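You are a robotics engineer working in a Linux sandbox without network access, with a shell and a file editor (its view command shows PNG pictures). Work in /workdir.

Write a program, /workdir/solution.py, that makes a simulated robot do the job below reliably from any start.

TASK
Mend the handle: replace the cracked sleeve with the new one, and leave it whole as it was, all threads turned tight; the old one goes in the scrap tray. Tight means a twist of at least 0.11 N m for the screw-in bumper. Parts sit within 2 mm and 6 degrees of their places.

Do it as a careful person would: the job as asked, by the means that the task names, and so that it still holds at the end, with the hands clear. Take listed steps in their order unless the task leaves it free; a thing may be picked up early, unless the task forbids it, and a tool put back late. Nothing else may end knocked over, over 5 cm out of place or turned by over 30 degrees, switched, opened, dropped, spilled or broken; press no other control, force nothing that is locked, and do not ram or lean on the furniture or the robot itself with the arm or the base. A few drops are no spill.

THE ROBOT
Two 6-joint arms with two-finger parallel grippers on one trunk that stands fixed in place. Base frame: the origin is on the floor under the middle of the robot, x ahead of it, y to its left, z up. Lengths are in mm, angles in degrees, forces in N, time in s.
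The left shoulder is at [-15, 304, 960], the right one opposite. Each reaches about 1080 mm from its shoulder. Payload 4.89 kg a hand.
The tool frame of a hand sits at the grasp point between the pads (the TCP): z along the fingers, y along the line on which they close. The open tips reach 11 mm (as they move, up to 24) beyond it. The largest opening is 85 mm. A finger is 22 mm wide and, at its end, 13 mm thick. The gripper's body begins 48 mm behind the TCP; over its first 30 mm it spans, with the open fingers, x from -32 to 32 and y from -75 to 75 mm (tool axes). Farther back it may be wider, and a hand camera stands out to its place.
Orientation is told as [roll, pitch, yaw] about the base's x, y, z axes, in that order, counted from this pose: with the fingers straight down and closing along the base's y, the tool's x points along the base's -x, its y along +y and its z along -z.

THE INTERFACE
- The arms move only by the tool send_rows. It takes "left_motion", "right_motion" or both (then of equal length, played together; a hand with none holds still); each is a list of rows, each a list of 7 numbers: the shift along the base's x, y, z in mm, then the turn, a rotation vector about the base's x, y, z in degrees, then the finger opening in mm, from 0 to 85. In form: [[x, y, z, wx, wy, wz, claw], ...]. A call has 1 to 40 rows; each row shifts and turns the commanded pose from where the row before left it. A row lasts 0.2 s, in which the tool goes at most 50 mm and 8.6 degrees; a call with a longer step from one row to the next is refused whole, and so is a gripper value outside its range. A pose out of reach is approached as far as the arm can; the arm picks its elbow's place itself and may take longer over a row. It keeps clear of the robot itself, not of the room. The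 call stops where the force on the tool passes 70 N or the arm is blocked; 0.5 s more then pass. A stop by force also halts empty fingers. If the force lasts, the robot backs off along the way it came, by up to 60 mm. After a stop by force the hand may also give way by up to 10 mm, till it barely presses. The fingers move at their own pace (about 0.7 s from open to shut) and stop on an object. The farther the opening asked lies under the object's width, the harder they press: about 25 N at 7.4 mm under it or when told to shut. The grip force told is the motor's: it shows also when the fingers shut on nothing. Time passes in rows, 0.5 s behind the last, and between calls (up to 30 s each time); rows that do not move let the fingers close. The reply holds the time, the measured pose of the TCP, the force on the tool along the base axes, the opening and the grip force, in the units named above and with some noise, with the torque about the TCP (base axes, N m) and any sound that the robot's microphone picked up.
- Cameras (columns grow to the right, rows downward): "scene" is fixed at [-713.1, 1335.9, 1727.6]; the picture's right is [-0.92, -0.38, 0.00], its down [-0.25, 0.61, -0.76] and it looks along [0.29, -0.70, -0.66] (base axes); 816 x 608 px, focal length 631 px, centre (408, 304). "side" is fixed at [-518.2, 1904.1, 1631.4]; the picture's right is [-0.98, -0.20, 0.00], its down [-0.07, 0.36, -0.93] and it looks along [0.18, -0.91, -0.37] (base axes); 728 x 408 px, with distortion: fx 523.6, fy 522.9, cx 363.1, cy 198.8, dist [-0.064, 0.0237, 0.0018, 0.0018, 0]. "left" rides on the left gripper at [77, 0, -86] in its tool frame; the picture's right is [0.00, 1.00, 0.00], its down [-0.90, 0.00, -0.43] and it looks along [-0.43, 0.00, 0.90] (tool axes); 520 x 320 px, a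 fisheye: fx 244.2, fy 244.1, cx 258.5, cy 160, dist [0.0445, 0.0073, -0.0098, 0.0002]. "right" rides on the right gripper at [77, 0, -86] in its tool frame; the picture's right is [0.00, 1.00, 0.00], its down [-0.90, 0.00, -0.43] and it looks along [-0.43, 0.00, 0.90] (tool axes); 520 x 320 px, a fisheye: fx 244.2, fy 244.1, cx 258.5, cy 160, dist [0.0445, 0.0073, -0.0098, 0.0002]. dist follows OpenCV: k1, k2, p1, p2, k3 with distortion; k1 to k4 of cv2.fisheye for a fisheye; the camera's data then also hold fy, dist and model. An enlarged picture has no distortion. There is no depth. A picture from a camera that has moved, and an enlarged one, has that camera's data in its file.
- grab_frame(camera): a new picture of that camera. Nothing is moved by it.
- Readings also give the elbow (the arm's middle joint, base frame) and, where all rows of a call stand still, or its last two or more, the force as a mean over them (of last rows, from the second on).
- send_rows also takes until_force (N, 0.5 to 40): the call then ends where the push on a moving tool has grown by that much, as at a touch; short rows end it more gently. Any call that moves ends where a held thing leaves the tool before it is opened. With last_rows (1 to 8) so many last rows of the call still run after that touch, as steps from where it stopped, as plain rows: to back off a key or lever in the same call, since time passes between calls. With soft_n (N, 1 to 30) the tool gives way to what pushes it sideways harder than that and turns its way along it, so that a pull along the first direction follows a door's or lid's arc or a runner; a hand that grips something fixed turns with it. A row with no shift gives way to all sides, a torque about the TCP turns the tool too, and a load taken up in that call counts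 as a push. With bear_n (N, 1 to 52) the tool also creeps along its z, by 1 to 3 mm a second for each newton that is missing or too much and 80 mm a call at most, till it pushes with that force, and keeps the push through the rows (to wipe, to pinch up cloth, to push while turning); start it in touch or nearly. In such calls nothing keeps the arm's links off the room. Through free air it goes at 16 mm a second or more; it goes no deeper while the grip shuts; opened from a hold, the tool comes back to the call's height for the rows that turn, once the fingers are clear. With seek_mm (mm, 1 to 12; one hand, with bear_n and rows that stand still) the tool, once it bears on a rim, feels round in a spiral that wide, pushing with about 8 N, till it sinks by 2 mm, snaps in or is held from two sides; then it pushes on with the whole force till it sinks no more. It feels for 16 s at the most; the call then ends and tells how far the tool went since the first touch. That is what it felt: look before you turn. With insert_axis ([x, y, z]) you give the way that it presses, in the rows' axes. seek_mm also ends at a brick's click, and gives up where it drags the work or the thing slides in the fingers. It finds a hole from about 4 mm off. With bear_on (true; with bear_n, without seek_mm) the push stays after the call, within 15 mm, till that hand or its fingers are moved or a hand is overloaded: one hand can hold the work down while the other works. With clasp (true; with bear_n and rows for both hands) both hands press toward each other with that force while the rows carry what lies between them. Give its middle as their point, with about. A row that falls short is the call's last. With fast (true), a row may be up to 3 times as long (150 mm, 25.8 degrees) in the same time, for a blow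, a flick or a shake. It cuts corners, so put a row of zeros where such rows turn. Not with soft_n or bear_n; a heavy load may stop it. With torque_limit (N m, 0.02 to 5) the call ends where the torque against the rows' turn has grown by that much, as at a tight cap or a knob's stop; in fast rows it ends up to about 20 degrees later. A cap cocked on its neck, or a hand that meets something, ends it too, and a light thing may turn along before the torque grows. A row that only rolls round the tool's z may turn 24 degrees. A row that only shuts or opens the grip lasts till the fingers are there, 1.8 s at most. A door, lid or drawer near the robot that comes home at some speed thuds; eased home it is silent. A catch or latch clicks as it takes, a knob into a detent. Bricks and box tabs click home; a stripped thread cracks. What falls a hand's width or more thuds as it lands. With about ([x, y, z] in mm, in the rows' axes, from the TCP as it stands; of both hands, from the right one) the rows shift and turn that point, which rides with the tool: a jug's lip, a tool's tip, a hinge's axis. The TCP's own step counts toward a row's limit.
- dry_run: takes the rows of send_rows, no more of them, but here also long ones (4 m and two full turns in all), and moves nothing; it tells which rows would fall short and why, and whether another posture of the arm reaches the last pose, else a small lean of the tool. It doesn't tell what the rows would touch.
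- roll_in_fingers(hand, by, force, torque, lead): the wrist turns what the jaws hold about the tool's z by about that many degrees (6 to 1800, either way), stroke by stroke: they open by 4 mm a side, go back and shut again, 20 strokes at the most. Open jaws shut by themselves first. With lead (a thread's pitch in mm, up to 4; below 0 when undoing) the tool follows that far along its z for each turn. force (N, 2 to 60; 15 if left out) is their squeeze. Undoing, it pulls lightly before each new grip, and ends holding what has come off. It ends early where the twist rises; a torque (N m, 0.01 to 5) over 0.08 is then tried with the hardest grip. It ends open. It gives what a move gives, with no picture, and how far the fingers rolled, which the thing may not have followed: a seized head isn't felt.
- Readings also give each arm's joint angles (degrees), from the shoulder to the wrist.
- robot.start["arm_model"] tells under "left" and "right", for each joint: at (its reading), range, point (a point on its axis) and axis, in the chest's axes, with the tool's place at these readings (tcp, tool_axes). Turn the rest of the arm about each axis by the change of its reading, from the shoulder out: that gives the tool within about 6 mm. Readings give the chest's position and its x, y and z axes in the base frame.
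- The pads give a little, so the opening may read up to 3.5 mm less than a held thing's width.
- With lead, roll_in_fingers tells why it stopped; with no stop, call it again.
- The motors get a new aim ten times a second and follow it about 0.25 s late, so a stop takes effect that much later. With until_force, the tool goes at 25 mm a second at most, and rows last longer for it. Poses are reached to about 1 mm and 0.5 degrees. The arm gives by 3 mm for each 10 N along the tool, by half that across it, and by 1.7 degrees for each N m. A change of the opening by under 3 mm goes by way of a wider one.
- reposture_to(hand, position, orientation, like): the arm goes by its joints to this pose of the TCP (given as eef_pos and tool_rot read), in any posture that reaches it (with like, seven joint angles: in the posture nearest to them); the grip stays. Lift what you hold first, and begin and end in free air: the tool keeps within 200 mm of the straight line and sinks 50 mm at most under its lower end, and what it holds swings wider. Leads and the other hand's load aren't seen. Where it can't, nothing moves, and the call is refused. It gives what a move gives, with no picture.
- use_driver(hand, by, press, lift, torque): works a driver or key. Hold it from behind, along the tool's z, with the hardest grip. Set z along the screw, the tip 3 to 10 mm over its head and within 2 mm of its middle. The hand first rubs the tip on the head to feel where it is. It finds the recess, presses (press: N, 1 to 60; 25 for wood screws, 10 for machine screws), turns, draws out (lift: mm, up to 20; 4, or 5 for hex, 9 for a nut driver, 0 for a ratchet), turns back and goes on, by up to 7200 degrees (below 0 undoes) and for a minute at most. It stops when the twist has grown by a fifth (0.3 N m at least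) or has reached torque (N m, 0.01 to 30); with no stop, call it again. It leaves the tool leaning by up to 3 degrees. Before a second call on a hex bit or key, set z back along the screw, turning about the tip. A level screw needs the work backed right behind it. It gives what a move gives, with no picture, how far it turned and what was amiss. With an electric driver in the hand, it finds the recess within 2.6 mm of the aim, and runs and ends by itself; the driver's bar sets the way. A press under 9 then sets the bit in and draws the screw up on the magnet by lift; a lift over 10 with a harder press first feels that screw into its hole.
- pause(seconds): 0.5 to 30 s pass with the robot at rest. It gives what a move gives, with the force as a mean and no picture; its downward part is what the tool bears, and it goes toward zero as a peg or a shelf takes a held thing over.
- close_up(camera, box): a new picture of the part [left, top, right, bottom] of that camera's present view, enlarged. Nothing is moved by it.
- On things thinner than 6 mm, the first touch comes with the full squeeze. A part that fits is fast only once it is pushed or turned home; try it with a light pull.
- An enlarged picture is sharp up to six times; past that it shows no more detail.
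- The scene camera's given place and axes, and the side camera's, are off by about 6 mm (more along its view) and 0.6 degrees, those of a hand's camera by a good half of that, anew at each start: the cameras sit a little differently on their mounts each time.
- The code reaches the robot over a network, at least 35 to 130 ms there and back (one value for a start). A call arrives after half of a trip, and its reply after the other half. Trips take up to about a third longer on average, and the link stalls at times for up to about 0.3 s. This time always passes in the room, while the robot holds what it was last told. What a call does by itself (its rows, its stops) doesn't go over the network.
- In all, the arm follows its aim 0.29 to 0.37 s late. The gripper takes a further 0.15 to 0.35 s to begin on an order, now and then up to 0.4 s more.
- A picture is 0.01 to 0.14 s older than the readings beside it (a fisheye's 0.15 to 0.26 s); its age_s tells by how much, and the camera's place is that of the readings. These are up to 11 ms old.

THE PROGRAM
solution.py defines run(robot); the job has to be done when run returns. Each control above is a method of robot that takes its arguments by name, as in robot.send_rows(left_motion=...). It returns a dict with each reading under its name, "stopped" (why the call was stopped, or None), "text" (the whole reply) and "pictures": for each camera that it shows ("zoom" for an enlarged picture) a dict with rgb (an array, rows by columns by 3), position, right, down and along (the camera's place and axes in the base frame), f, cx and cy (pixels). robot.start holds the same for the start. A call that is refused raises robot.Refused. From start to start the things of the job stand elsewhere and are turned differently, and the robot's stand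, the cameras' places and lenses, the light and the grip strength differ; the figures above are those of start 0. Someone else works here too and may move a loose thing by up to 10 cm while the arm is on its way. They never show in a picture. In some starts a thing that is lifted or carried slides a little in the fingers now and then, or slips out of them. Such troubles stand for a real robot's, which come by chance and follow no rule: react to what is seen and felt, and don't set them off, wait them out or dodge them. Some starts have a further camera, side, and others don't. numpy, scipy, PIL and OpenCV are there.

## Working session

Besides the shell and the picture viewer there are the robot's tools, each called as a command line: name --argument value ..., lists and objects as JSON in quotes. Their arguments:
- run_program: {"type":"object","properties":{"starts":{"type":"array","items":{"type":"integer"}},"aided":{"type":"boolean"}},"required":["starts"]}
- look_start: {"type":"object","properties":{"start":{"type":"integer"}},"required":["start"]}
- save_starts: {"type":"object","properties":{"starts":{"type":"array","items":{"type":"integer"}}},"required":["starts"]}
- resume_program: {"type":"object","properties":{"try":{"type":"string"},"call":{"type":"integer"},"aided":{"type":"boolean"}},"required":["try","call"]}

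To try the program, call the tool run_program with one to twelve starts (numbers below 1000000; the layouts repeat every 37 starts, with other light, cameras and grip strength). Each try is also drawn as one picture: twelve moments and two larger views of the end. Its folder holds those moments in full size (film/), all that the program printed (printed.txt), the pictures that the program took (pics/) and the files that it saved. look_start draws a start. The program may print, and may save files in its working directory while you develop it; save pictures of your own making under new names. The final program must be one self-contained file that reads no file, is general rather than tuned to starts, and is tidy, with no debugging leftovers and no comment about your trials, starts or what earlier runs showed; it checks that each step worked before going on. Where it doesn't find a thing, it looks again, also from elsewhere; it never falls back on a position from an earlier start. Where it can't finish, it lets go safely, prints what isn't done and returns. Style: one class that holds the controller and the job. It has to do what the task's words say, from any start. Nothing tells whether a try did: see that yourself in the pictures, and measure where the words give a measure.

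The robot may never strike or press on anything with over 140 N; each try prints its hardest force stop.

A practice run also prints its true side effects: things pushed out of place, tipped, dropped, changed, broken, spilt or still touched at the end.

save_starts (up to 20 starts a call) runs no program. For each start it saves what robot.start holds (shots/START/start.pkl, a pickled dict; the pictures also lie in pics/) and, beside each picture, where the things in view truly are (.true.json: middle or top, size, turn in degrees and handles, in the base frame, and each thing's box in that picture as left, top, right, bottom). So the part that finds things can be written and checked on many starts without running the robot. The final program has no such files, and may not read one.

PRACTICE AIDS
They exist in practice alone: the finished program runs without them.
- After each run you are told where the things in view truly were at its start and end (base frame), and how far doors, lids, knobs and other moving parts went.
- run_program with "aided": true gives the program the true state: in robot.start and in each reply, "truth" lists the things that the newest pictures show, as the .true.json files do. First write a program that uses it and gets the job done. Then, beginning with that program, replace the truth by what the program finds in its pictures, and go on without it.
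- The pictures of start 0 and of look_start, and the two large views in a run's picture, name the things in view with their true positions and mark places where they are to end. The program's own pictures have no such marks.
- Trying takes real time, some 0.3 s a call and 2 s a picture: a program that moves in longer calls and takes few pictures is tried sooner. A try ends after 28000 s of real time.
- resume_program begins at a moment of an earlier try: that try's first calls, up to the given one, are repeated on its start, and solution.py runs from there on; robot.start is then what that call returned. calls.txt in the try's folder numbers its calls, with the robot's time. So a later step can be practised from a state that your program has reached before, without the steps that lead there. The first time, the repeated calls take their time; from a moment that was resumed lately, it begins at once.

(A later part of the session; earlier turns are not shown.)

```bash
cd /workdir && ls && wc -l src/* && cat build.sh
```

```text
__pycache__
build.sh
camerr.pkl
core.py
data.py
dev.py
e1.py
e2.py
e3.py
e4.py
e5.py
ed.py
label.py
lib.py
mont.py
motion.py
off.py
old
pics
prog.py
runs
samples.pkl
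shots
showlog.py
solution.py
src
start0
summ.py
summ.txt
summ2.py
t1.py
t10.py
t11.py
t12.py
t13.py
t14.py
t15.py
t2.py
t3.py
t4.py
t5.py
t6.py
t7.py
t8.py
t9.py
t9b.py
t_reach.py
v
vis0.py
   83 src/a_head.py
  226 src/b_geo.py
   79 src/c_motion.py
  188 src/d_sight.py
  207 src/e_find.py
  311 src/f_job.py
   75 src/x_e10.py
   84 src/x_e6.py
   17 src/x_e7.py
   60 src/x_e8.py
   21 src/x_e9.py
   38 src/y_base.py
   39 src/y_dev.py
   20 src/z_log.py
 1448 total
#!/bin/bash
# build.sh [dev part]
cd /workdir; cat src/a_head.py src/b_geo.py src/c_motion.py src/d_sight.py src/e_find.py $(ls src/f_job.py 2>/dev/null) > prog.py
if [ -n "$1" ]; then sed '/^def run(robot)/,$d' prog.py | cat - src/z_log.py src/$1 > solution.py; else cp prog.py solution.py; fi
python -m py_compile solution.py
```

```bash
cd /workdir && cat src/a_head.py src/b_geo.py
```

```text
"""Replaces the cracked sleeve of a clamped handle.

Lengths are in mm, angles in degrees. A thing's pose is [x, y, z, heading, lean], a hand's is
[x, y, z, yaw, tilt]. A shape is a list of solids: boxes (colour, low corner, high corner) and
tubes (colour, low end, high end, radius, bore). A pile is a tuple of part names, lowest first.
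"""
import itertools
from types import SimpleNamespace

import numpy as np
from scipy.ndimage import map_coordinates, maximum_filter, uniform_filter
from scipy.optimize import least_squares
from scipy.sparse.csgraph import dijkstra
from scipy.spatial.distance import cdist
from scipy.spatial.transform import Rotation

UP = np.array([0.0, 0.0, 1.0])
FINGERS_DOWN = np.diag([-1.0, 1.0, -1.0])
X, Y, Z, HEADING, LEAN = np.eye(5)
TILTS = np.arange(-60, 61, 5)
BARRED = 1000

STACK = ("black", "red", "cap", "bumper")
MENDED = ("new", *STACK)
NAME = {"old": "cracked sleeve", "new": "new sleeve", "black": "stitch ring", "red": "trim ring",
        "cap": "butt cap", "bumper": "bumper"}
COLOUR = {"old": "brown", "new": "purple", "black": "stitch", "red": "red", "cap": "cream", "bumper": "black"}
LENGTH = {"old": 64, "new": 64, "black": 6, "red": 4, "cap": 25, "bumper": 14}
SCREW, THREAD, PITCH, STITCHES = 36, 9.5, 1.5, 16

# The bench's frame has its origin on the mat under the handle, x toward the leaflet and y to the left.
BENCH_HEIGHT = 740.0
SEAT, CAP_SEAT, TENON_TOP, HEAD_SEAT = 46, 120, 139, 145
BENCH = [("blue", (-222, -242, -1), (155, 120, 0)), ("green", (-222, 135, -1), (155, 480, 0)),
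         ("wood", (-235, -338, -20), (175, 135, -1))]
OTHER_WORK = [("any", (-167, 153, 0), (-93, 487, 90)), ("any", (-12, 258, 0), (67, 382, 90))]
CLAMP = [("wood", (-30, -56, 0), (30, 56, 30)), ("any", (-37, -50, 8), (-30, 50, 22))]
TRAY = [("yellow", (-49, -59, 0), (49, 59, 4)),
        ("yellow", (-50, -60, 0), (-47, 60, 28)), ("yellow", (47, -60, 0), (50, 60, 28)),
        ("yellow", (-50, -60, 0), (50, -57, 28)), ("yellow", (-50, 57, 0), (50, 60, 28))]

# A tone is (log R/G, log B/G, log brightness). The palette has means and spreads relative to the blue mat.
MAT_TONE = np.array([-0.44, 0.31, 4.45])
PALETTE = [("blue", (0.01, 0.00, -0.08), (0.07, 0.05, 0.35)),
           ("green", (-0.13, -0.65, 0.05), (0.07, 0.06, 0.30)),
           ("wood", (0.64, -0.68, 0.25), (0.055, 0.07, 0.27)),
           ("yellow", (0.64, -1.18, 0.05), (0.06, 0.16, 0.33)),
           ("purple", (0.97, 0.00, -0.40), (0.15, 0.11, 0.35)),
           ("purple", (1.25, 0.15, -1.50), (0.20, 0.13, 0.50)),
           ("brown", (0.76, -0.66, -0.48), (0.06, 0.13, 0.30)),
           ("brown", (0.77, -0.95, -1.60), (0.08, 0.25, 0.45)),
           ("cream", (0.48, -0.43, 0.42), (0.04, 0.04, 0.27)),
           ("cream", (0.55, -0.57, -0.20), (0.05, 0.08, 0.25)),
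           ("black", (0.45, -0.36, -1.00), (0.06, 0.05, 0.45)),
           ("black", (0.55, -0.60, -1.80), (0.08, 0.12, 0.40)),
           ("red", (1.35, -0.38, -0.40), (0.22, 0.09, 0.35)),
           ("red", (1.25, -0.22, -0.90), (0.15, 0.06, 0.35))]
COLOURS = ["blue", "green", "wood", "yellow", "purple", "brown", "cream", "black", "red", "stitch", "any"]
# What a colour may look like in shade or glare, and how far that counts for it.
ALIKE = {"yellow": {"wood": 0.5, "brown": 0.5}, "wood": {"cream": 0.5, "brown": 0.5, "yellow": 0.5},
         "brown": {"wood": 0.35, "black": 0.2, "red": 0.3}, "cream": {"wood": 0.4, "black": 0.3},
         "black": {"brown": 0.4, "purple": 0.3}, "stitch": {"black": 1, "cream": 0.55, "purple": 0.5}}


class HandleMender:
    class Mishap(Exception):
        """A step went wrong; the job goes on after a new look."""

    class Stuck(Exception):
        """The job can't go on."""

    def __init__(self, robot):
        self.robot = robot
        self.state = robot.start
        self.hand = None
        self.gap = 85
        self.camera_error = np.zeros(6)
        self.things = {}
        self.load = None
        self.bench = None
        self.measured = False
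        self.mishaps = 0
        self.fitted, self.undone, self.tight = ("old", *STACK), 0.0, False

    # ---- shapes
    @staticmethod
    def frame(heading, lean=0.0):
        angles = np.stack(np.broadcast_arrays(-np.asarray(lean, float), np.asarray(heading, float)), -1)
        return Rotation.from_euler("yz", angles, degrees=True).as_matrix()

    def local(self, points, pose):
        return (np.asarray(points, float) - pose[:3]) @ self.frame(*pose[3:])

    def on_bench(self, points):
        return np.asarray(points, float) @ self.frame(*self.bench[3:]).T + self.bench[:3]

    def note(self, key, shape, pose):
        self.things[key] = SimpleNamespace(shape=shape, pose=np.array(pose, float))

    @staticmethod
    def part_shape(name, low):
        high, colour = low + LENGTH[name], COLOUR[name]
        if name == "cap":
            return [(colour, low, high - 2, 15.5, 9.5), (colour, high - 6, high, 14.7, 5.7)]
        if name == "bumper":
            return [(colour, low, high - 2.5, 12.4, 0), (colour, low, high, 11.5, 0), ("any", low - SCREW, low, 4, 0)]
        return [(colour, low, high, 15.5, 9.5)]

    @staticmethod
    def length(pile):
        """The length of a pile's body; a bumper counts only where it is alone."""
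        return sum(LENGTH[name] for name in pile if name != "bumper") or LENGTH["bumper"]

    def pile_shape(self, pile, standing=False):
        """A pile about the middle of its body. Where it stands, the screw's tip props the bumper up."""
        shape = []
        low = foot = -self.length(pile) / 2
        for name in pile:
            shape += self.part_shape(name, max(low, foot + SCREW) if standing and name == "bumper" else low)
            low += LENGTH[name]
        return shape

    def handle_shape(self, parts, undone=0.0):
        shape, low = [("any", 30, SEAT, 15.5, 0), ("wood", SEAT, TENON_TOP - 1, 9, 4.5)], SEAT
        for name in parts:
            low = {"cap": CAP_SEAT, "bumper": HEAD_SEAT + undone}.get(name, low)
            shape += self.part_shape(name, low)
            low += LENGTH[name]
        return shape

    def rest_height(self, pile, lean):
        """How high the middle of a pile is over what it rests on."""
        cos, sin = np.cos(np.radians(lean)), abs(np.sin(np.radians(lean)))
        return max(max(-low * cos, -high * cos) + radius * sin
                   for _, low, high, radius, _ in self.pile_shape(pile, cos > 0.9))

    def in_tray(self, point):
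        return "tray" in self.things and np.all(np.abs(self.local(point, self.things["tray"].pose)[:2]) < (47, 57))

    def floor_under(self, point):
        on_clamp = np.all(np.abs(self.local(point, self.bench)[:2]) < (30, 56))
        return BENCH_HEIGHT + (30 if on_clamp else 4 if self.in_tray(point) else 0)

    # ---- the arm and the room round it
    def attitude(self, yaw, tilt):
        return self.frame(yaw, tilt) @ FINGERS_DOWN

    @staticmethod
    def tip_reach(gap):
        return 23.6 - 57 + np.sqrt(57 ** 2 - (gap / 2 - 6.2) ** 2)

    def tool(self, hand=None, state=None):
        hand, state = hand or self.hand, state or self.state
        turn = Rotation.from_euler("xyz", state[hand + "_tool_rot"], degrees=True)
        return np.array(state[hand + "_eef_pos"], float), turn.as_matrix() @ FINGERS_DOWN

    def arm_base(self, hand):
        return np.add(self.robot.start["chest position"], self.robot.start["arm_model"][hand]["point"][0])

    def arm_balls(self, hand, tcp, axes):
        """For N tool poses: centres and radii of balls round the links, and the slack to the arm's limits."""
        side = 1.0 if hand == "right" else -1.0
        base, along = self.arm_base(hand), axes[:, :, 2]
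        wrist = tcp - 242 * along
        flat = (wrist - base)[:, :2]
        span = np.maximum(np.linalg.norm(flat, axis=1), 135)
        heading = np.arctan2(flat[:, 1], flat[:, 0]) - side * np.arcsin(134 / span)
        out = np.stack([np.cos(heading), np.sin(heading), 0 * heading], 1)
        across = side * np.cross(UP, out)
        link = side * np.cross(along, across)
        bend = np.linalg.norm(link, axis=1)
        link /= np.maximum(bend, 1e-6)[:, None]
        knuckle = wrist - 100 * link
        forearm_end = knuckle - 134 * across
        chord = forearm_end - base
        length = np.linalg.norm(chord, axis=1)
        rise = np.arctan2(chord[:, 2], np.sum(chord * out, 1))
        rise += np.arccos(np.clip((425 ** 2 + length ** 2 - 392 ** 2) / (850 * length), -1, 1))
        elbow = base + 425 * (np.cos(rise)[:, None] * out + np.sin(rise)[:, None] * UP)
        roll = np.degrees(np.arctan2(-np.sum(axes[:, :, 1] * link, 1), -np.sum(axes[:, :, 0] * link, 1)))
        slack = np.min([800 - length, length - 200, 200 * (bend - 0.5), 3 * (168 - np.abs(roll))], 0)
        links = [(base + 138 * across, elbow + 138 * across, [58] * 6),
                 (elbow + 27 * across, elbow + 140 * across, [60] * 3),
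                 (elbow + 7 * across, forearm_end + 7 * across, [64, 63, 58, 52, 46, 44, 46, 54, 64, 66, 66, 64]),
                 (forearm_end - 13 * across, knuckle, [48] * 4),
                 (knuckle - 20 * link, wrist + 10 * link, [48] * 4),
                 (wrist - 25 * along, tcp - 115 * along, [44] * 5)]
        centres = np.concatenate([np.linspace(a, b, len(radii), axis=1) for a, b, radii in links], 1)
        return centres, np.concatenate([radii for _, _, radii in links]), slack

    def hand_balls(self, gap):
        """Rows of centre (in the tool's frame) and radius that cover fingers, body and camera."""
        tip, half = self.tip_reach(gap), gap / 2
        balls = [(x, s * (half + 6.5), tip - 6.5 - z, 6.5) for s in (-1, 1) for x in (-5.5, 5.5) for z in (0, 11, 22)]
        balls += [(x, s * (half + y), tip - z, 12) for s in (-1, 1) for x in (-7, 7) for y, z in ((14, 42), (24, 50))]
        balls += [(x, s * y, -66, 17) for s in (-1, 1) for x in (-16, 16) for y in (10, 35, 58)]
        balls += [(0, -22, -95, 40), (0, 22, -95, 40), (84, -10, -99, 22), (84, 10, -99, 22), (55, 0, -115, 24)]
        return np.array(balls)

    @staticmethod
    def box_distance(points, low, high):
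        over = np.maximum(np.subtract(low, points), points - np.array(high))
        return np.linalg.norm(np.maximum(over, 0), axis=-1) + np.minimum(over.max(-1), 0)

    def room_distance(self, points):
        """Distance from rack post, rack, leaflets and wall, less a berth for each."""
        q = self.local(points, self.bench)
        return np.min([self.box_distance(q, (-425, -900, -900), (-325, -220, 2000)) - 10,
                       self.box_distance(q, (-2000, -900, -900), (-325, -295, 2000)) - 12,
                       np.maximum((175 - q[..., 0]) * 0.866 + q[..., 2] * 0.5, q[..., 2] - 268) - 3,
                       380 - q[..., 0]], 0)

    def thing_distance(self, points, skip=()):
        """Distance from the things on the bench, the tray's floor aside."""
        gaps = np.full(points.shape[:-1], 200.0)
        near = points[..., 2] < BENCH_HEIGHT + 280
        for key, thing in self.things.items():
            if key not in skip:
                q = self.local(points[near], thing.pose)
                section = np.c_[np.hypot(q[:, 0], q[:, 1]), q[:, 2]]
                for _, low, high, *radii in thing.shape[key == "tray":]:
                    box = (section, (-99, low), (radii[0], high)) if radii else (q, low, high)
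                    gaps[near] = np.minimum(gaps[near], self.box_distance(*box))
        return gaps

    def clearance(self, poses, gap, skip=()):
        """Free room round arm, hand and load at N poses; below 0 won't do."""
        poses = np.atleast_2d(poses)
        axes = self.attitude(poses[:, 3], poses[:, 4])
        arm, arm_radii, slack = self.arm_balls(self.hand, poses[:, :3], axes)
        hand = self.hand_balls(gap)
        if self.load:
            ends = self.rest_height(self.load.pile, 0) - 10, self.rest_height(self.load.pile, 180) - 10
            axis = FINGERS_DOWN @ self.frame(0, self.load.lean)[:, 2]
            hand = np.vstack([hand, np.c_[self.load.offset + np.outer(np.linspace(-ends[0], ends[1], 4), axis), [16] * 4]])
        balls = np.concatenate([arm, poses[:, None, :3] + np.einsum("nij,kj->nki", axes, hand[:, :3])], 1)
        radii = np.r_[arm_radii, hand[:, 3]]
        idle = cdist(balls.reshape(-1, 3), self.idle_balls[:, :3]) - self.idle_balls[:, 3]
        over_mat = balls[..., 2] - BENCH_HEIGHT + np.where(radii < 7, 12, 0)
        free = np.min([self.room_distance(balls), self.thing_distance(balls, skip) - 3, over_mat,
                       idle.min(1).reshape(len(poses), -1) - 20], 0)
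        return np.minimum((free - radii).min(1), 4 * slack)

    def around(self, point, offset=(0, 0, 0), tilts=TILTS):
        """Hand poses, tilt by tilt, that bring an offset in the tool's frame to a point."""
        yaw, tilt = (grid.ravel() for grid in np.meshgrid(self.ahead + np.arange(-165, 166, 15), tilts))
        return np.c_[point - self.attitude(yaw, tilt) @ np.asarray(offset, float), yaw, tilt]

    def costs(self, poses, gap, skip=(), rises=(0,), yaw=0.0, tilt=0.0):
        """Low for poses near a yaw (from ahead) and tilt that have room, also when raised; BARRED without room."""
        free = np.min([self.clearance(poses + rise * Z, gap, skip) for rise in rises], 0)
        turned = np.abs(poses[:, 4] - tilt) + 0.03 * np.abs(poses[:, 3] - self.ahead - yaw)
        return turned + 2 * np.maximum(14 - free, 0) + BARRED * (free < 0)

    def best(self, poses, *arguments, **wishes):
        costs = self.costs(poses, *arguments, **wishes)
        if costs.min() >= BARRED:
            raise self.Mishap("there is no room for the hand")
        return poses[np.argmin(costs)]

    def route(self, start, goal):
        """The corners of a short way for the hand, with as much room to spare as can be had."""
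        spots = [start[:2], goal[:2], *self.on_bench([(-340, 30, 0), (-90, 25, 0), (-20, 100, 0)])[:, :2]]
        heights = [start[2], goal[2], *(BENCH_HEIGHT + np.array([110, 170, 230, 290]))]
        turns = [start[3:], goal[3:], (start[3], 0), (goal[3], 0)]
        stations = [[*spot, height, *turn] for spot in spots for height in heights for turn in turns]
        nodes = np.vstack([start, goal, np.unique(np.round(stations), axis=0)])
        room = self.clearance(nodes, self.gap)
        legs = {}

        def passable(poses, free, margin):
            ramps = room[:2] + 0.15 * cdist(poses[:, :3], nodes[:2, :3])
            return free > np.minimum(ramps.min(1), margin) - 2

        for margin in (17, 10, 4, min(2, *room[:2])):
            usable = passable(nodes, room, margin)
            lengths = (cdist(nodes, nodes) + 15) * np.outer(usable, usable)
            while (previous := dijkstra(lengths, indices=1, return_predecessors=True)[1])[0] >= 0:
                way = [0]
                while way[-1] != 1:
                    way.append(previous[way[-1]])
                for a, b in zip(way, way[1:]):
                    if (a, b) not in legs:
                        path = self.sample(nodes[[a, b]], 12)
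                        legs[a, b] = path, self.clearance(path, self.gap)
                    if not passable(*legs[a, b], margin).all():
                        lengths[a, b] = lengths[b, a] = 0
                        break
                else:
                    return nodes[way[1:]]
        raise self.Mishap("there is no free way for the arm")

    @staticmethod
    def sample(corners, step):
        path = [corners[0]]
        for a, b in zip(corners, corners[1:]):
            count = int(np.ceil(max(np.linalg.norm(b[:3] - a[:3]) / step, np.hypot(*(b[3:] - a[3:])) / 7.5)))
            path += list(np.linspace(a, b, count + 1)[1:])

    def choose_arm(self):
        self.hand, idle = sorted(("left", "right"), key=lambda h: np.linalg.norm(self.arm_base(h) - self.bench[:3]))
        tcp, axes = self.tool(idle)
        arm, arm_radii, _ = self.arm_balls(idle, tcp[None], axes[None])
        hand = self.hand_balls(85)[::3]
        self.idle_balls = np.vstack([np.c_[arm[0], arm_radii], np.c_[tcp + hand[:, :3] @ axes.T, hand[:, 3] + 10]])
        reach = self.bench[:3] - self.arm_base(self.hand)
        self.ahead = np.degrees(np.arctan2(reach[1], reach[0])) - (11 if self.hand == "right" else -11)
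        self.aim, self.aim_axes = self.tool()
```

```bash
cd /workdir && cat src/c_motion.py src/d_sight.py
```

```text
    # ---- motion
    def reading(self, name):
        return self.state[f"{self.hand}_{name}"]

    def wrapped(self, yaw):
        return self.ahead + (yaw - self.ahead + 180) % 360 - 180

    def pose(self):
        """The pose that the hand was last sent to."""
        closing, along = self.aim_axes[:, 1], self.aim_axes[:, 2]
        yaw = np.degrees(np.arctan2(-closing[0], closing[1]))
        tilt = np.degrees(np.arctan2(along @ np.cross(closing, UP), -along[2]))
        return np.array([*self.aim, self.wrapped(yaw), tilt])

    def send(self, steps, rest=2, **options):
        """Run steps [shift, turn] and rest; True if the touch or twist asked for ended them."""
        rows = [[*map(float, step), float(self.gap)] for step in [*steps, *np.zeros((rest, 6))]]
        self.state = self.robot.send_rows(**{self.hand + "_motion": rows}, **options)
        stopped = self.state["stopped"]
        if stopped or "bear_n" in options:
            self.aim, self.aim_axes = self.tool()
        else:
            for step in steps:
                self.aim = self.aim + step[:3]
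                self.aim_axes = Rotation.from_rotvec(step[3:], degrees=True).as_matrix() @ self.aim_axes
            if np.linalg.norm(self.reading("contact_force")) < 3:
                self.aim = self.aim + 0.3 * (self.tool()[0] - self.aim)
        if stopped and (not options or "left the tool" in stopped or "blocked" in stopped):
            raise self.Mishap(stopped)
        return bool(stopped)

    def follow(self, corners, step=35, **options):
        path = self.sample(np.vstack([self.pose(), corners]), step)
        path = path[1:] if len(path) > 1 else path
        axes = np.concatenate([self.aim_axes[None], self.attitude(path[:, 3], path[:, 4])])
        turns = Rotation.from_matrix(axes[1:] @ axes[:-1].transpose(0, 2, 1)).as_rotvec(degrees=True)
        steps = np.c_[np.diff(np.vstack([self.aim, path[:, :3]]), axis=0), turns]
        return any(self.send(steps[first:first + 38], **options) for first in range(0, len(steps), 38))

    def travel(self, goal):
        self.follow(self.route(self.pose(), goal))
        if np.linalg.norm(self.tool()[0] - goal[:3]) > 8:
            raise self.Mishap("the hand fell short of its goal")

    def feel(self, goal, force):
        """Go slowly to a pose; True if the hand met this force on the way."""
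        return self.follow(goal, 3, until_force=force)

    def settle(self, goal, side=1.5, height=1.2):
        """Go to a pose close by, again and again till the hand reads near enough."""
        for _ in range(8):
            miss = self.tool()[0] - goal[:3]
            if np.hypot(*miss[:2]) < side and abs(miss[2]) < height:
                break
            self.follow(goal, 10)

    def spin(self, by, rise=0.0, **options):
        count = int(abs(by) // 23.5) + 1
        return self.send(np.tile([0, 0, rise / count, 0, 0, by / count], (count, 1)), 1, **options)

    def set_gap(self, gap):
        self.gap = gap
        self.send([])

    @staticmethod
    def width(pile):
        return 26 if pile == ("bumper",) else 31

    def holds(self, pile):
        return -3 < self.reading("finger_gap") - self.width(pile) < 2.5 and self.reading("grip_force") > 8

    def grip(self, pile):
        self.set_gap(self.width(pile) - 9)
        for _ in range(3):
            if self.holds(pile):
                return
            self.send([])
        raise self.Mishap(f"the fingers didn't close on the {NAME[pile[0]]}")

    # ---- pictures
    @staticmethod
    def tone(rgb):
        logs = np.log(np.asarray(rgb, np.float32) + 6)
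        return np.stack([logs[..., 0] - logs[..., 1], logs[..., 2] - logs[..., 1], logs.mean(-1)], -1)

    def gripper_shape(self, gap):
        tip, half = self.tip_reach(gap), gap / 2
        boxes = [((-13, half, -16), (13, half + 16, tip + 1)), ((-22, half, -45), (22, half + 60, 2))]
        boxes += [((x0, -y1, z0), (x1, -y0, z1)) for (x0, y0, z0), (x1, y1, z1) in boxes]
        return [("any", *box) for box in [*boxes, ((-36, -110, -84), (36, 110, -42))]]

    def view(self, picture, hand=None):
        """A picture made ready for measuring: its camera, its mat colour, and the gripper that is in its way."""
        tones, mat = self.tone(picture["rgb"][::3, ::3]).reshape(-1, 3), MAT_TONE
        for radius in (0.17, 0.1):
            near = np.linalg.norm(tones[:, :2] - mat[:2], axis=1) < radius
            mat = np.median(tones[near], 0) if near.sum() > 100 else mat
        view = SimpleNamespace(picture=picture, mat=mat, tool_axes=np.zeros((3, 3)), blocks=[])
        if hand:
            tcp, view.tool_axes = self.tool(hand)
            view.blocks.append((self.gripper_shape(self.state[hand + "_finger_gap"]), tcp, view.tool_axes))
        return self.mounted(view, self.camera_error)

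    @staticmethod
    def mounted(view, error):
        """Give a view its camera's place and axes, put right by a shift and turn in the tool's frame."""
        picture = view.picture
        view.origin = picture["position"] + view.tool_axes @ error[:3]
        view.axes = Rotation.from_rotvec(view.tool_axes @ error[3:], degrees=True).as_matrix() @ np.transpose(
            [picture["right"], picture["down"], picture["along"]])
        return view

    def wide_view(self, camera):
        picture = self.robot.grab_frame(camera=camera)["pictures"][camera]
        return self.view(picture, camera if camera in ("left", "right") else None)

    def close_view(self, point, radius):
        """An enlarged view of a ball through the hand's camera."""
        first = self.view(self.robot.start["pictures"][self.hand])
        (tcp, axes), (first_tcp, first_axes) = self.tool(), self.tool(state=self.robot.start)
        point = first_tcp + first_axes @ ((point - tcp) @ axes)
        height, width = first.picture["rgb"].shape[:2]
        size = int(min(2.1 * radius * first.picture["f"] / np.linalg.norm(point - first.origin), height))
        corner = np.clip(np.subtract(self.project(first, point), size / 2), 0, (width - size, height - size))
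        left, top = map(int, corner)
        reply = self.robot.close_up(camera=self.hand, box=[left, top, left + size, top + size])
        return self.view(reply["pictures"]["zoom"], self.hand)

    @staticmethod
    def project(view, points):
        picture = view.picture
        x, y, z = np.moveaxis((points - view.origin) @ view.axes, -1, 0)
        k = picture.get("dist")
        if picture.get("model") == "fisheye":
            radius = np.hypot(x, y) + 1e-9
            angle = np.arctan2(radius, z)
            scale = np.where(angle < 1.02, angle * np.polyval([*k[::-1], 1], angle ** 2), 9) / radius
        else:
            scale = 1 / np.maximum(z, 1e-6)
            if k is not None:
                square = np.minimum((x * x + y * y) * scale ** 2, 1)
                scale = scale * (1 + k[0] * square + k[1] * square ** 2)
        return picture["cx"] + picture["f"] * x * scale, picture["cy"] + picture.get("fy", picture["f"]) * y * scale

    def tones_at(self, view, points):
        """The tones, relative to the mat's, that a picture shows at N points; NaN beyond its edge."""
        rgb, (column, row) = view.picture["rgb"], self.project(view, points)
        shown = [map_coordinates(rgb[..., c], [row, column], float, order=1, cval=np.nan) for c in range(3)]
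        return self.tone(np.transpose(shown)) - view.mat

    def votes(self, view, points):
        """For N points: from 1 to -1 as the picture there is or isn't each of COLOURS; 0 where it can't tell."""
        tones = self.tones_at(view, points)
        likely = dict.fromkeys(COLOURS, 0)
        for colour, mean, spread in PALETTE:
            likely[colour] += (1 + np.sum(((tones - mean) / spread) ** 2, 1) / 8) ** -5.5
        total = sum(likely.values()) + 3e-4
        beliefs = [likely[colour] + sum(share * likely[other] for other, share in ALIKE.get(colour, {}).items())
                   for colour in COLOURS]
        votes = np.nan_to_num(2 * np.transpose(beliefs / total) - 1)
        votes[:, COLOURS.index("any")] = 0
        return votes

    def ring_credit(self, view, shape, pose):
        """Rings are too thin to tell by their area: this credits those of a shape that show their red or stitches."""
        axes, credit = self.frame(*pose[3:]), 0
        x, y, _ = (view.origin - pose[:3]) @ axes
        turn = np.radians(np.linspace(-40, 40, 36))
        arc = 15.5 * np.c_[np.cos(turn + np.arctan2(y, x)), np.sin(turn + np.arctan2(y, x)), 0 * turn]
        for colour, low, high, *_ in shape:
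            if colour in ("red", "stitch"):
                lines = [pose[:3] + (arc + z * UP) @ axes.T for z in (low + high) / 2 + np.linspace(-2, 2, 5)]
                if colour == "red":
                    shown = any(np.median(self.votes(view, line)[:, COLOURS.index("red")]) > 0 for line in lines)
                else:
                    bright = np.array([self.tones_at(view, line)[:, 2] for line in lines])
                    ripple = 2 * np.abs((bright - bright.mean(1, keepdims=True)) @ np.exp(1j * STITCHES * turn)) / len(turn)
                    shown = np.any(ripple > 0.35)
                credit += 150 if shown else -600
        return credit

    @staticmethod
    def cast(shape, places, axes, origin, rays):
        """Range and colour at which N rays meet a shape in each of K poses."""
        start = np.einsum("ki,kij->jk", origin - places, axes)[..., None].astype(np.float32)
        way = np.moveaxis(rays @ axes + 1e-7, -1, 0).astype(np.float32)
        flat = way[0] ** 2 + way[1] ** 2
        nearest = -(start[0] * way[0] + start[1] * way[1]) / flat
        miss = (start[0] * way[1] - start[1] * way[0]) ** 2 / flat

        def slab(k, low, high):
            a, b = (low - start[k]) / way[k], (high - start[k]) / way[k]
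            return np.minimum(a, b), np.maximum(a, b)

        def barrel(radius):
            half = np.where(miss < radius ** 2, np.sqrt(np.abs(radius ** 2 - miss) / flat), -1)
            return nearest - half, nearest + half

        ranges, colours = np.full(flat.shape, np.inf, np.float32), np.full(flat.shape, -1)
        for colour, low, high, *radii in shape:
            spans = [slab(2, low, high), barrel(radii[0])] if radii else [slab(k, low[k], high[k]) for k in range(3)]
            enter, leave = np.max([s[0] for s in spans], 0), np.min([s[1] for s in spans], 0)
            if radii and radii[1]:
                first, last = barrel(radii[1])
                enter = np.where((first < enter) & (enter < last), last, enter)
            hit = (enter < leave) & (enter > 0) & (enter < ranges)
            ranges[hit], colours[hit] = enter[hit], COLOURS.index(colour)
        return ranges, colours

    def rays_to(self, view, points, skip=()):
        """Rays to N points, with their votes and the range at which the gripper or a known thing blocks each."""
        rays = (points - view.origin) / np.linalg.norm(points - view.origin, axis=1, keepdims=True)
        blocks = [(thing.shape, thing.pose[:3], self.frame(*thing.pose[3:]))
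                  for key, thing in self.things.items() if key not in skip]
        limit = np.full(len(rays), np.inf)
        for shape, place, axes in view.blocks + blocks:
            limit = np.minimum(limit, self.cast(shape, place[None], axes[None], view.origin, rays)[0][0])
        return SimpleNamespace(origin=view.origin, rays=rays, votes=self.votes(view, points), limit=limit)

    def bundle(self, view, centre, radius, count, skip=()):
        """Evenly spread rays through a ball."""
        index = np.arange(count) + 0.5
        across = np.linalg.svd([centre - view.origin])[2][1:]
        disc = radius * np.sqrt(index / count)[:, None] * np.c_[np.cos(2.39996 * index), np.sin(2.39996 * index)]
        bundle = self.rays_to(view, centre + disc @ across, skip)
        bundle.view, bundle.share = view, np.pi * radius ** 2 / count
        return bundle

    def seeds(self, views, colour, grid, size, count):
        """The middles of the likeliest patches of a colour, this many cells wide, on a grid of points."""
        points, total, weight = grid.reshape(-1, 3), 0, 0.5
        for view in views:
            seen = self.rays_to(view, points)
            votes = seen.votes[:, COLOURS.index(colour)]
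            telling = (votes != 0) & (seen.limit > np.linalg.norm(points - view.origin, axis=1))
            total, weight = total + telling * np.maximum(votes, 0), weight + telling
        score = uniform_filter((total / weight).reshape(grid.shape[:2]), size, mode="constant")
        score = np.where(score == maximum_filter(score, size + 2), score, 0).ravel()
        return [points[k] for k in np.argsort(-score)[:count] if score[k] > 0.04]

    def match(self, shape, poses, bundles):
        """For K poses: the shape's area that agrees with the pictures less that which doesn't, and all in view."""
        poses = np.atleast_2d(poses)
        axes, gain, area = self.frame(poses[:, 3], poses[:, 4]), 0, 1e-6
        for bundle in bundles:
            ranges, colours = self.cast(shape, poses[:, :3], axes, bundle.origin, bundle.rays)
            votes = bundle.votes[np.arange(len(bundle.rays)), colours] * (ranges < bundle.limit)
            gain = gain + bundle.share * votes.sum(1)
            area = area + bundle.share * np.count_nonzero(votes, axis=1)
        return gain, area

    def fit(self, shape, starts, steps, bundles, halvings=3):
        """Climb from the best of some poses by ever smaller steps; gives pose, gain, area and quality (up to 1)."""
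        moves = sorted(itertools.product((0, -1, 1), repeat=len(steps)), key=np.count_nonzero) @ np.array(steps)
        starts = np.atleast_2d(starts)
        gains = [self.match(shape, some, bundles)[0] for some in np.array_split(starts, len(starts) // 40 + 1)]
        pose = starts[np.argmax(np.concatenate(gains))]
        for _ in range(20):
            gain, area = self.match(shape, pose + moves, bundles)
            best = np.argmax(gain)
            pose = pose + moves[best]
            if best == 0:
                moves, halvings = moves / 2, halvings - 1
                if halvings < 0:
                    break
        return SimpleNamespace(pose=pose, gain=gain[best], area=area[best], quality=gain[best] / area[best])
```

```bash
cd /workdir && cat src/e_find.py
```

```text
    # ---- finding things
    @staticmethod
    def grid(xs, ys, z):
        return np.stack(np.broadcast_arrays(xs[:, None], ys, float(z)), -1)

    def fit_bench(self, views, starts, step):
        middle = np.mean(starts, 0)[:3]
        bundles = [self.bundle(view, middle, 450, 6000, skip=self.things) for view in views]
        shape = BENCH + OTHER_WORK + CLAMP + self.handle_shape(self.fitted)
        return self.fit(shape, starts, [step * X, step * Y, step / 5 * HEADING], bundles)

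    def note_handle(self):
        self.note("fixtures", CLAMP + OTHER_WORK, self.bench)
        self.note("handle", self.handle_shape(self.fitted, self.undone), self.bench)

    def find_bench(self):
        """Find the blue mat roughly, from afar; the hands turn on the spot where their cameras must help."""
        cameras = self.robot.start["pictures"]
        views = [self.view(cameras[name], name if name in ("left", "right") else None) for name in cameras]
        grid = self.grid(np.arange(-200, 1300, 20), np.arange(-1200, 1200, 20), BENCH_HEIGHT)
        for turn in (0, 90, -180):
            if turn:
                rows = [[0, 0, 0, 0, 0, turn / 12, self.gap]] * 12 + [[0] * 6 + [self.gap]] * 2
                self.state = self.robot.send_rows(left_motion=rows, right_motion=rows)
                views += [self.wide_view(name) for name in cameras]
            for seed in self.seeds(views, "blue", grid, 15, 3):
                starts = [[*(seed + self.frame(heading) @ (33 + x, 61 + y, 0)), heading, 0]
                          for heading in range(-180, 180, 15) for x in (-50, 0, 50) for y in (-50, 0, 50)]
                found = self.fit_bench(views, starts, 24)
                if found.quality > 0.1:
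                    self.bench = found.pose
                    return self.note_handle()
        raise self.Stuck("the mat with the handle is not to be seen")

    def overview(self, x, y, yaw):
        """A wide view from high over a point of the bench."""
        self.set_gap(85) if self.gap < 85 else None
        poses = [self.around(self.on_bench([x * share, y * share, 270]), tilts=[0, 10, 20]) for share in (1, 0.6, 0)]
        poses = np.vstack(poses)
        costs = self.costs(poses, self.gap, yaw=yaw) + 0.15 * np.linalg.norm(poses[:, :3] - poses[0, :3], axis=1)
        self.travel(poses[np.argmin(costs)])
        return self.wide_view(self.hand)

    def look_at(self, point, radius, away=90, yaw=0, tilt=20):
        """An enlarged view of a ball, from a pose in which the fingers point at it."""
        self.travel(self.best(self.around(point, (0, 0, away), range(0, 31, 10)), self.gap, yaw=yaw, tilt=tilt))
        return self.close_view(point, radius)

    def measure_handle(self):
        """Find the handle's axis from several sides, and with it how the camera really sits on the hand."""
        found = self.fit_bench([self.overview(-60, -30, 0)], [self.bench], 12)
        if found.quality < 0.4:
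            raise self.Mishap("the mat isn't where it seemed to be")
        self.bench = found.pose
        self.note_handle()
        mark, shape = 125 * UP, self.handle_shape(self.fitted)
        views = [self.look_at(self.bench[:3] + mark, 62, away, yaw, tilt)
                 for away, yaw, tilt in ((70, 0, 30), (110, 90, 0), (110, -90, 0), (62, -150, 0))]
        for step in (4, 1):
            fits = [self.fit(shape, self.bench, [step * X, step * Y],
                             [self.bundle(view, self.bench[:3] + mark, 58, 12000, self.things)]) for view in views]
            pixels = [self.project(view, fit.pose[:3] + mark) for view, fit in zip(views, fits)]

            def misses(guess):
                point = np.r_[guess[:2], BENCH_HEIGHT] + mark
                seen = [self.project(self.mounted(view, guess[2:]), point) for view in views]
                return np.r_[np.subtract(seen, pixels).ravel() / 2, guess[2:] / (2.5, 2.5, 3, 0.25, 0.25, 0.25)]

            solution = least_squares(misses, np.r_[self.bench[:2], self.camera_error])
            self.bench[:2], self.camera_error = solution.x[:2], solution.x[2:]
            misses(solution.x)
        self.note_handle()
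        self.robot.say('calib',np.array([f.quality for f in fits]),self.camera_error,solution.fun[:8]*2)
        self.measured = True

    def piles(self):
        return [key for key in self.things if isinstance(key, tuple)]

    def pile_with(self, name):
        return next((pile for pile in self.piles() if name in pile), None)

    def unseen(self):
        """The parts whose place isn't known, those that would lie on top first."""
        return [name for name in ("new", "old", "cap", "red", "black", "bumper")
                if name not in self.fitted and not self.pile_with(name)]

    def new_side(self):
        """A yaw to look from, another after each mishap."""
        return (0, 50, -50, 100, -100)[self.mishaps % 5]

    def inspect_handle(self):
        """See which parts are on the handle, and how far the bumper stands off its seat."""
        self.set_gap(85) if self.gap < 85 else None
        middle = self.bench[:3] + 112 * UP
        bundles = [self.bundle(self.look_at(middle, 68, 80, self.new_side()), middle, 66, 16000, skip=["handle"])]
        free = [name for name in LENGTH if not self.pile_with(name)]
        choices = [parts for count in range(6) for parts in itertools.combinations(free, count)
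                   if parts[:2] != ("old", "new")]

        def gain(parts, undone, pose=self.bench):
            shape = self.handle_shape(parts, undone)
            return self.match(shape, pose, bundles)[0][0] + self.ring_credit(bundles[0].view, shape, pose)

        parts, undone = max(((parts, undone) for parts in choices for undone in (0, 5, 10, 20, 30)
                             if "bumper" in parts or not undone), key=lambda choice: gain(*choice))
        found = self.fit(self.handle_shape(parts, undone), self.bench, [0.5 * X, 0.5 * Y], bundles, 1)
        if "bumper" in parts:
            undone = max(undone + np.arange(-5, 5.1, 0.25), key=lambda lift: gain(parts, lift, found.pose))
        self.robot.say('inspect',parts,undone,found.quality,(found.pose-self.bench)[:2])
        self.fitted, self.undone = parts, undone
        self.note_handle()

    def fit_tray(self, views, near, headings):
        bundles = [self.bundle(view, near[:3], 125, 4000, skip=["tray"]) for view in views]
        starts = [[*near[:2], BENCH_HEIGHT, heading, 0] for heading in headings]
        return self.fit(TRAY, starts, [8 * X, 8 * Y, 8 * HEADING], bundles)

    def check_tray(self):
        """With the load over the tray: make sure that the tray is still there."""
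        view, tray, (tcp, axes) = self.wide_view(self.hand), self.things["tray"].pose, self.tool()
        yaw, tilt = self.pose()[3:]
        view.blocks.append((self.pile_shape(self.load.pile), tcp + axes @ self.load.offset, self.frame(yaw, tilt + self.load.lean)))
        found = self.fit_tray([view], tray, [tray[3]])
        self.robot.say('tray check',found.quality,found.area,(found.pose-tray)[[0,1,3]])
        if np.linalg.norm(found.pose[:2] - tray[:2]) > 15 or found.quality < 0:
            del self.things["tray"]
            raise self.Mishap("the tray isn't where it was")

    def check_pile(self, pile):
        """With the hand over a pile: measure its place anew; gives how far that is from the known one."""
        thing = self.things[pile]
        bundles = [self.bundle(self.close_view(thing.pose[:3], 52), thing.pose[:3], 50, 10000, [pile])]
        found = self.fit(thing.shape, thing.pose, [2 * X, 2 * Y, 4 * HEADING][:2 + (thing.pose[4] == 90)], bundles)
        self.robot.say('hover',pile,found.quality,found.area,(found.pose-thing.pose)[[0,1,3]],self.pose()[3:])
        if found.quality < 0.3:
            del self.things[pile]
            raise self.Mishap(f"the {NAME[pile[0]]} isn't where it was")
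        thing.pose, shift = found.pose, found.pose - thing.pose
        return shift

    def resting_fits(self, pile, near, bundles):
        """The best fit for each way in which a pile can stand or lie near a point."""
        lopsided = "cap" in pile or "bumper" in pile
        for lean in [0] * (pile != ("bumper",)) + [90, 180][:1 + lopsided] * (len(pile) == 1 or pile[0] == "cap"):
            shape, lying = self.pile_shape(pile, lean == 0), lean == 90
            spots = [near[:3] + (x, y, 0) for x in (-10, 0, 10) for y in (-10, 0, 10)]
            starts = [[*spot[:2], self.floor_under(spot) + self.rest_height(pile, lean), heading, lean]
                      for spot in spots for heading in range(0, 180 * (1 + lopsided) if lying else 1, 30)]
            found = self.fit(shape, starts, [4 * X, 4 * Y, 12 * HEADING][:2 + lying], bundles)
            found.pile, found.shape = pile, shape
            yield found

    def examine(self, name, near):
        """Look closely at what may be a part, and note it with all that is piled with it."""
        unseen = self.unseen()
        piles = [STACK[first:last] for first in range(4) for last in range(first + 1, 5)] + [("old",), ("new",)]
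        piles = [pile for pile in piles if name in pile and set(pile) <= set(unseen)]
        self.note("candidate", near.shape, near.pose)
        try:
            view = self.look_at(near.pose[:3], 60, yaw=self.new_side())
        except self.Mishap:
            return
        finally:
            del self.things["candidate"]
        bundles = [self.bundle(view, near.pose[:3], 58, 6000)]
        fits = [found for pile in piles for found in self.resting_fits(pile, near.pose, bundles)]
        for found in fits:
            found.gain += self.ring_credit(view, found.shape, found.pose)
        found = max(fits, key=lambda found: found.gain)
        self.robot.say('examine',name,found.pile,self.local(found.pose[:3],self.bench),found.pose[3:],found.gain,found.area)
        if found.gain > 0.3 * found.area and found.area > 200:
            self.note(found.pile, found.shape, found.pose)

    def take_stock(self):
        """Check that tray and loose parts are where they were, and look for those that aren't."""
        views = []
        grid = self.on_bench(self.grid(np.arange(-224, 165, 4), np.arange(-325, 260, 4), 10))
        for x, y, yaw in ((-90, -60, 0), (40, -120, 60), (-60, 60, -90), (-120, -160, 150), (60, 60, -150)):
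            views.append(self.overview(x, y, yaw))
            for key, thing in list(self.things.items()):
                if key not in ("fixtures", "handle"):
                    bundles = [self.bundle(view, thing.pose[:3], 90, 4000, skip=[key]) for view in views]
                    found = self.fit(thing.shape, thing.pose, [2 * X, 2 * Y], bundles, 1)
                    self.robot.say('verify',key,found.quality,found.area,(found.pose-thing.pose)[:2])
                    if found.area > 300 and found.quality < 0.05 or np.linalg.norm(found.pose - thing.pose) > 10:
                        del self.things[key]
            if "tray" not in self.things:
                for seed in self.seeds(views, "yellow", grid, 25, 1):
                    found = self.fit_tray(views, seed, range(0, 180, 15))
                    self.robot.say('tray',self.local(found.pose[:3],self.bench),found.pose[3],found.quality,found.area)
                    if found.quality > 0.15 and found.area > 5000:
                        self.note("tray", TRAY, found.pose)
            for name in self.unseen():
                for seed in self.seeds(views, COLOUR[name], grid, 7, 3):
                    if name in self.unseen():
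                        bundles = [self.bundle(view, seed, 60, 1500) for view in views]
                        guess = max(self.resting_fits((name,), seed, bundles), key=lambda found: found.gain)
                        self.robot.say('guess',name,self.local(guess.pose[:3],self.bench),guess.pose[3:],guess.quality,guess.area)
                        if guess.quality > 0.1:
                            self.examine(name, guess)
            if "tray" in self.things and not self.unseen():
                return
        missing = [NAME[name] for name in self.unseen()] + ["scrap tray"]
        for pile in self.piles():
            del self.things[pile]
        raise self.Mishap(f"the {missing[0]} is not to be seen")
```

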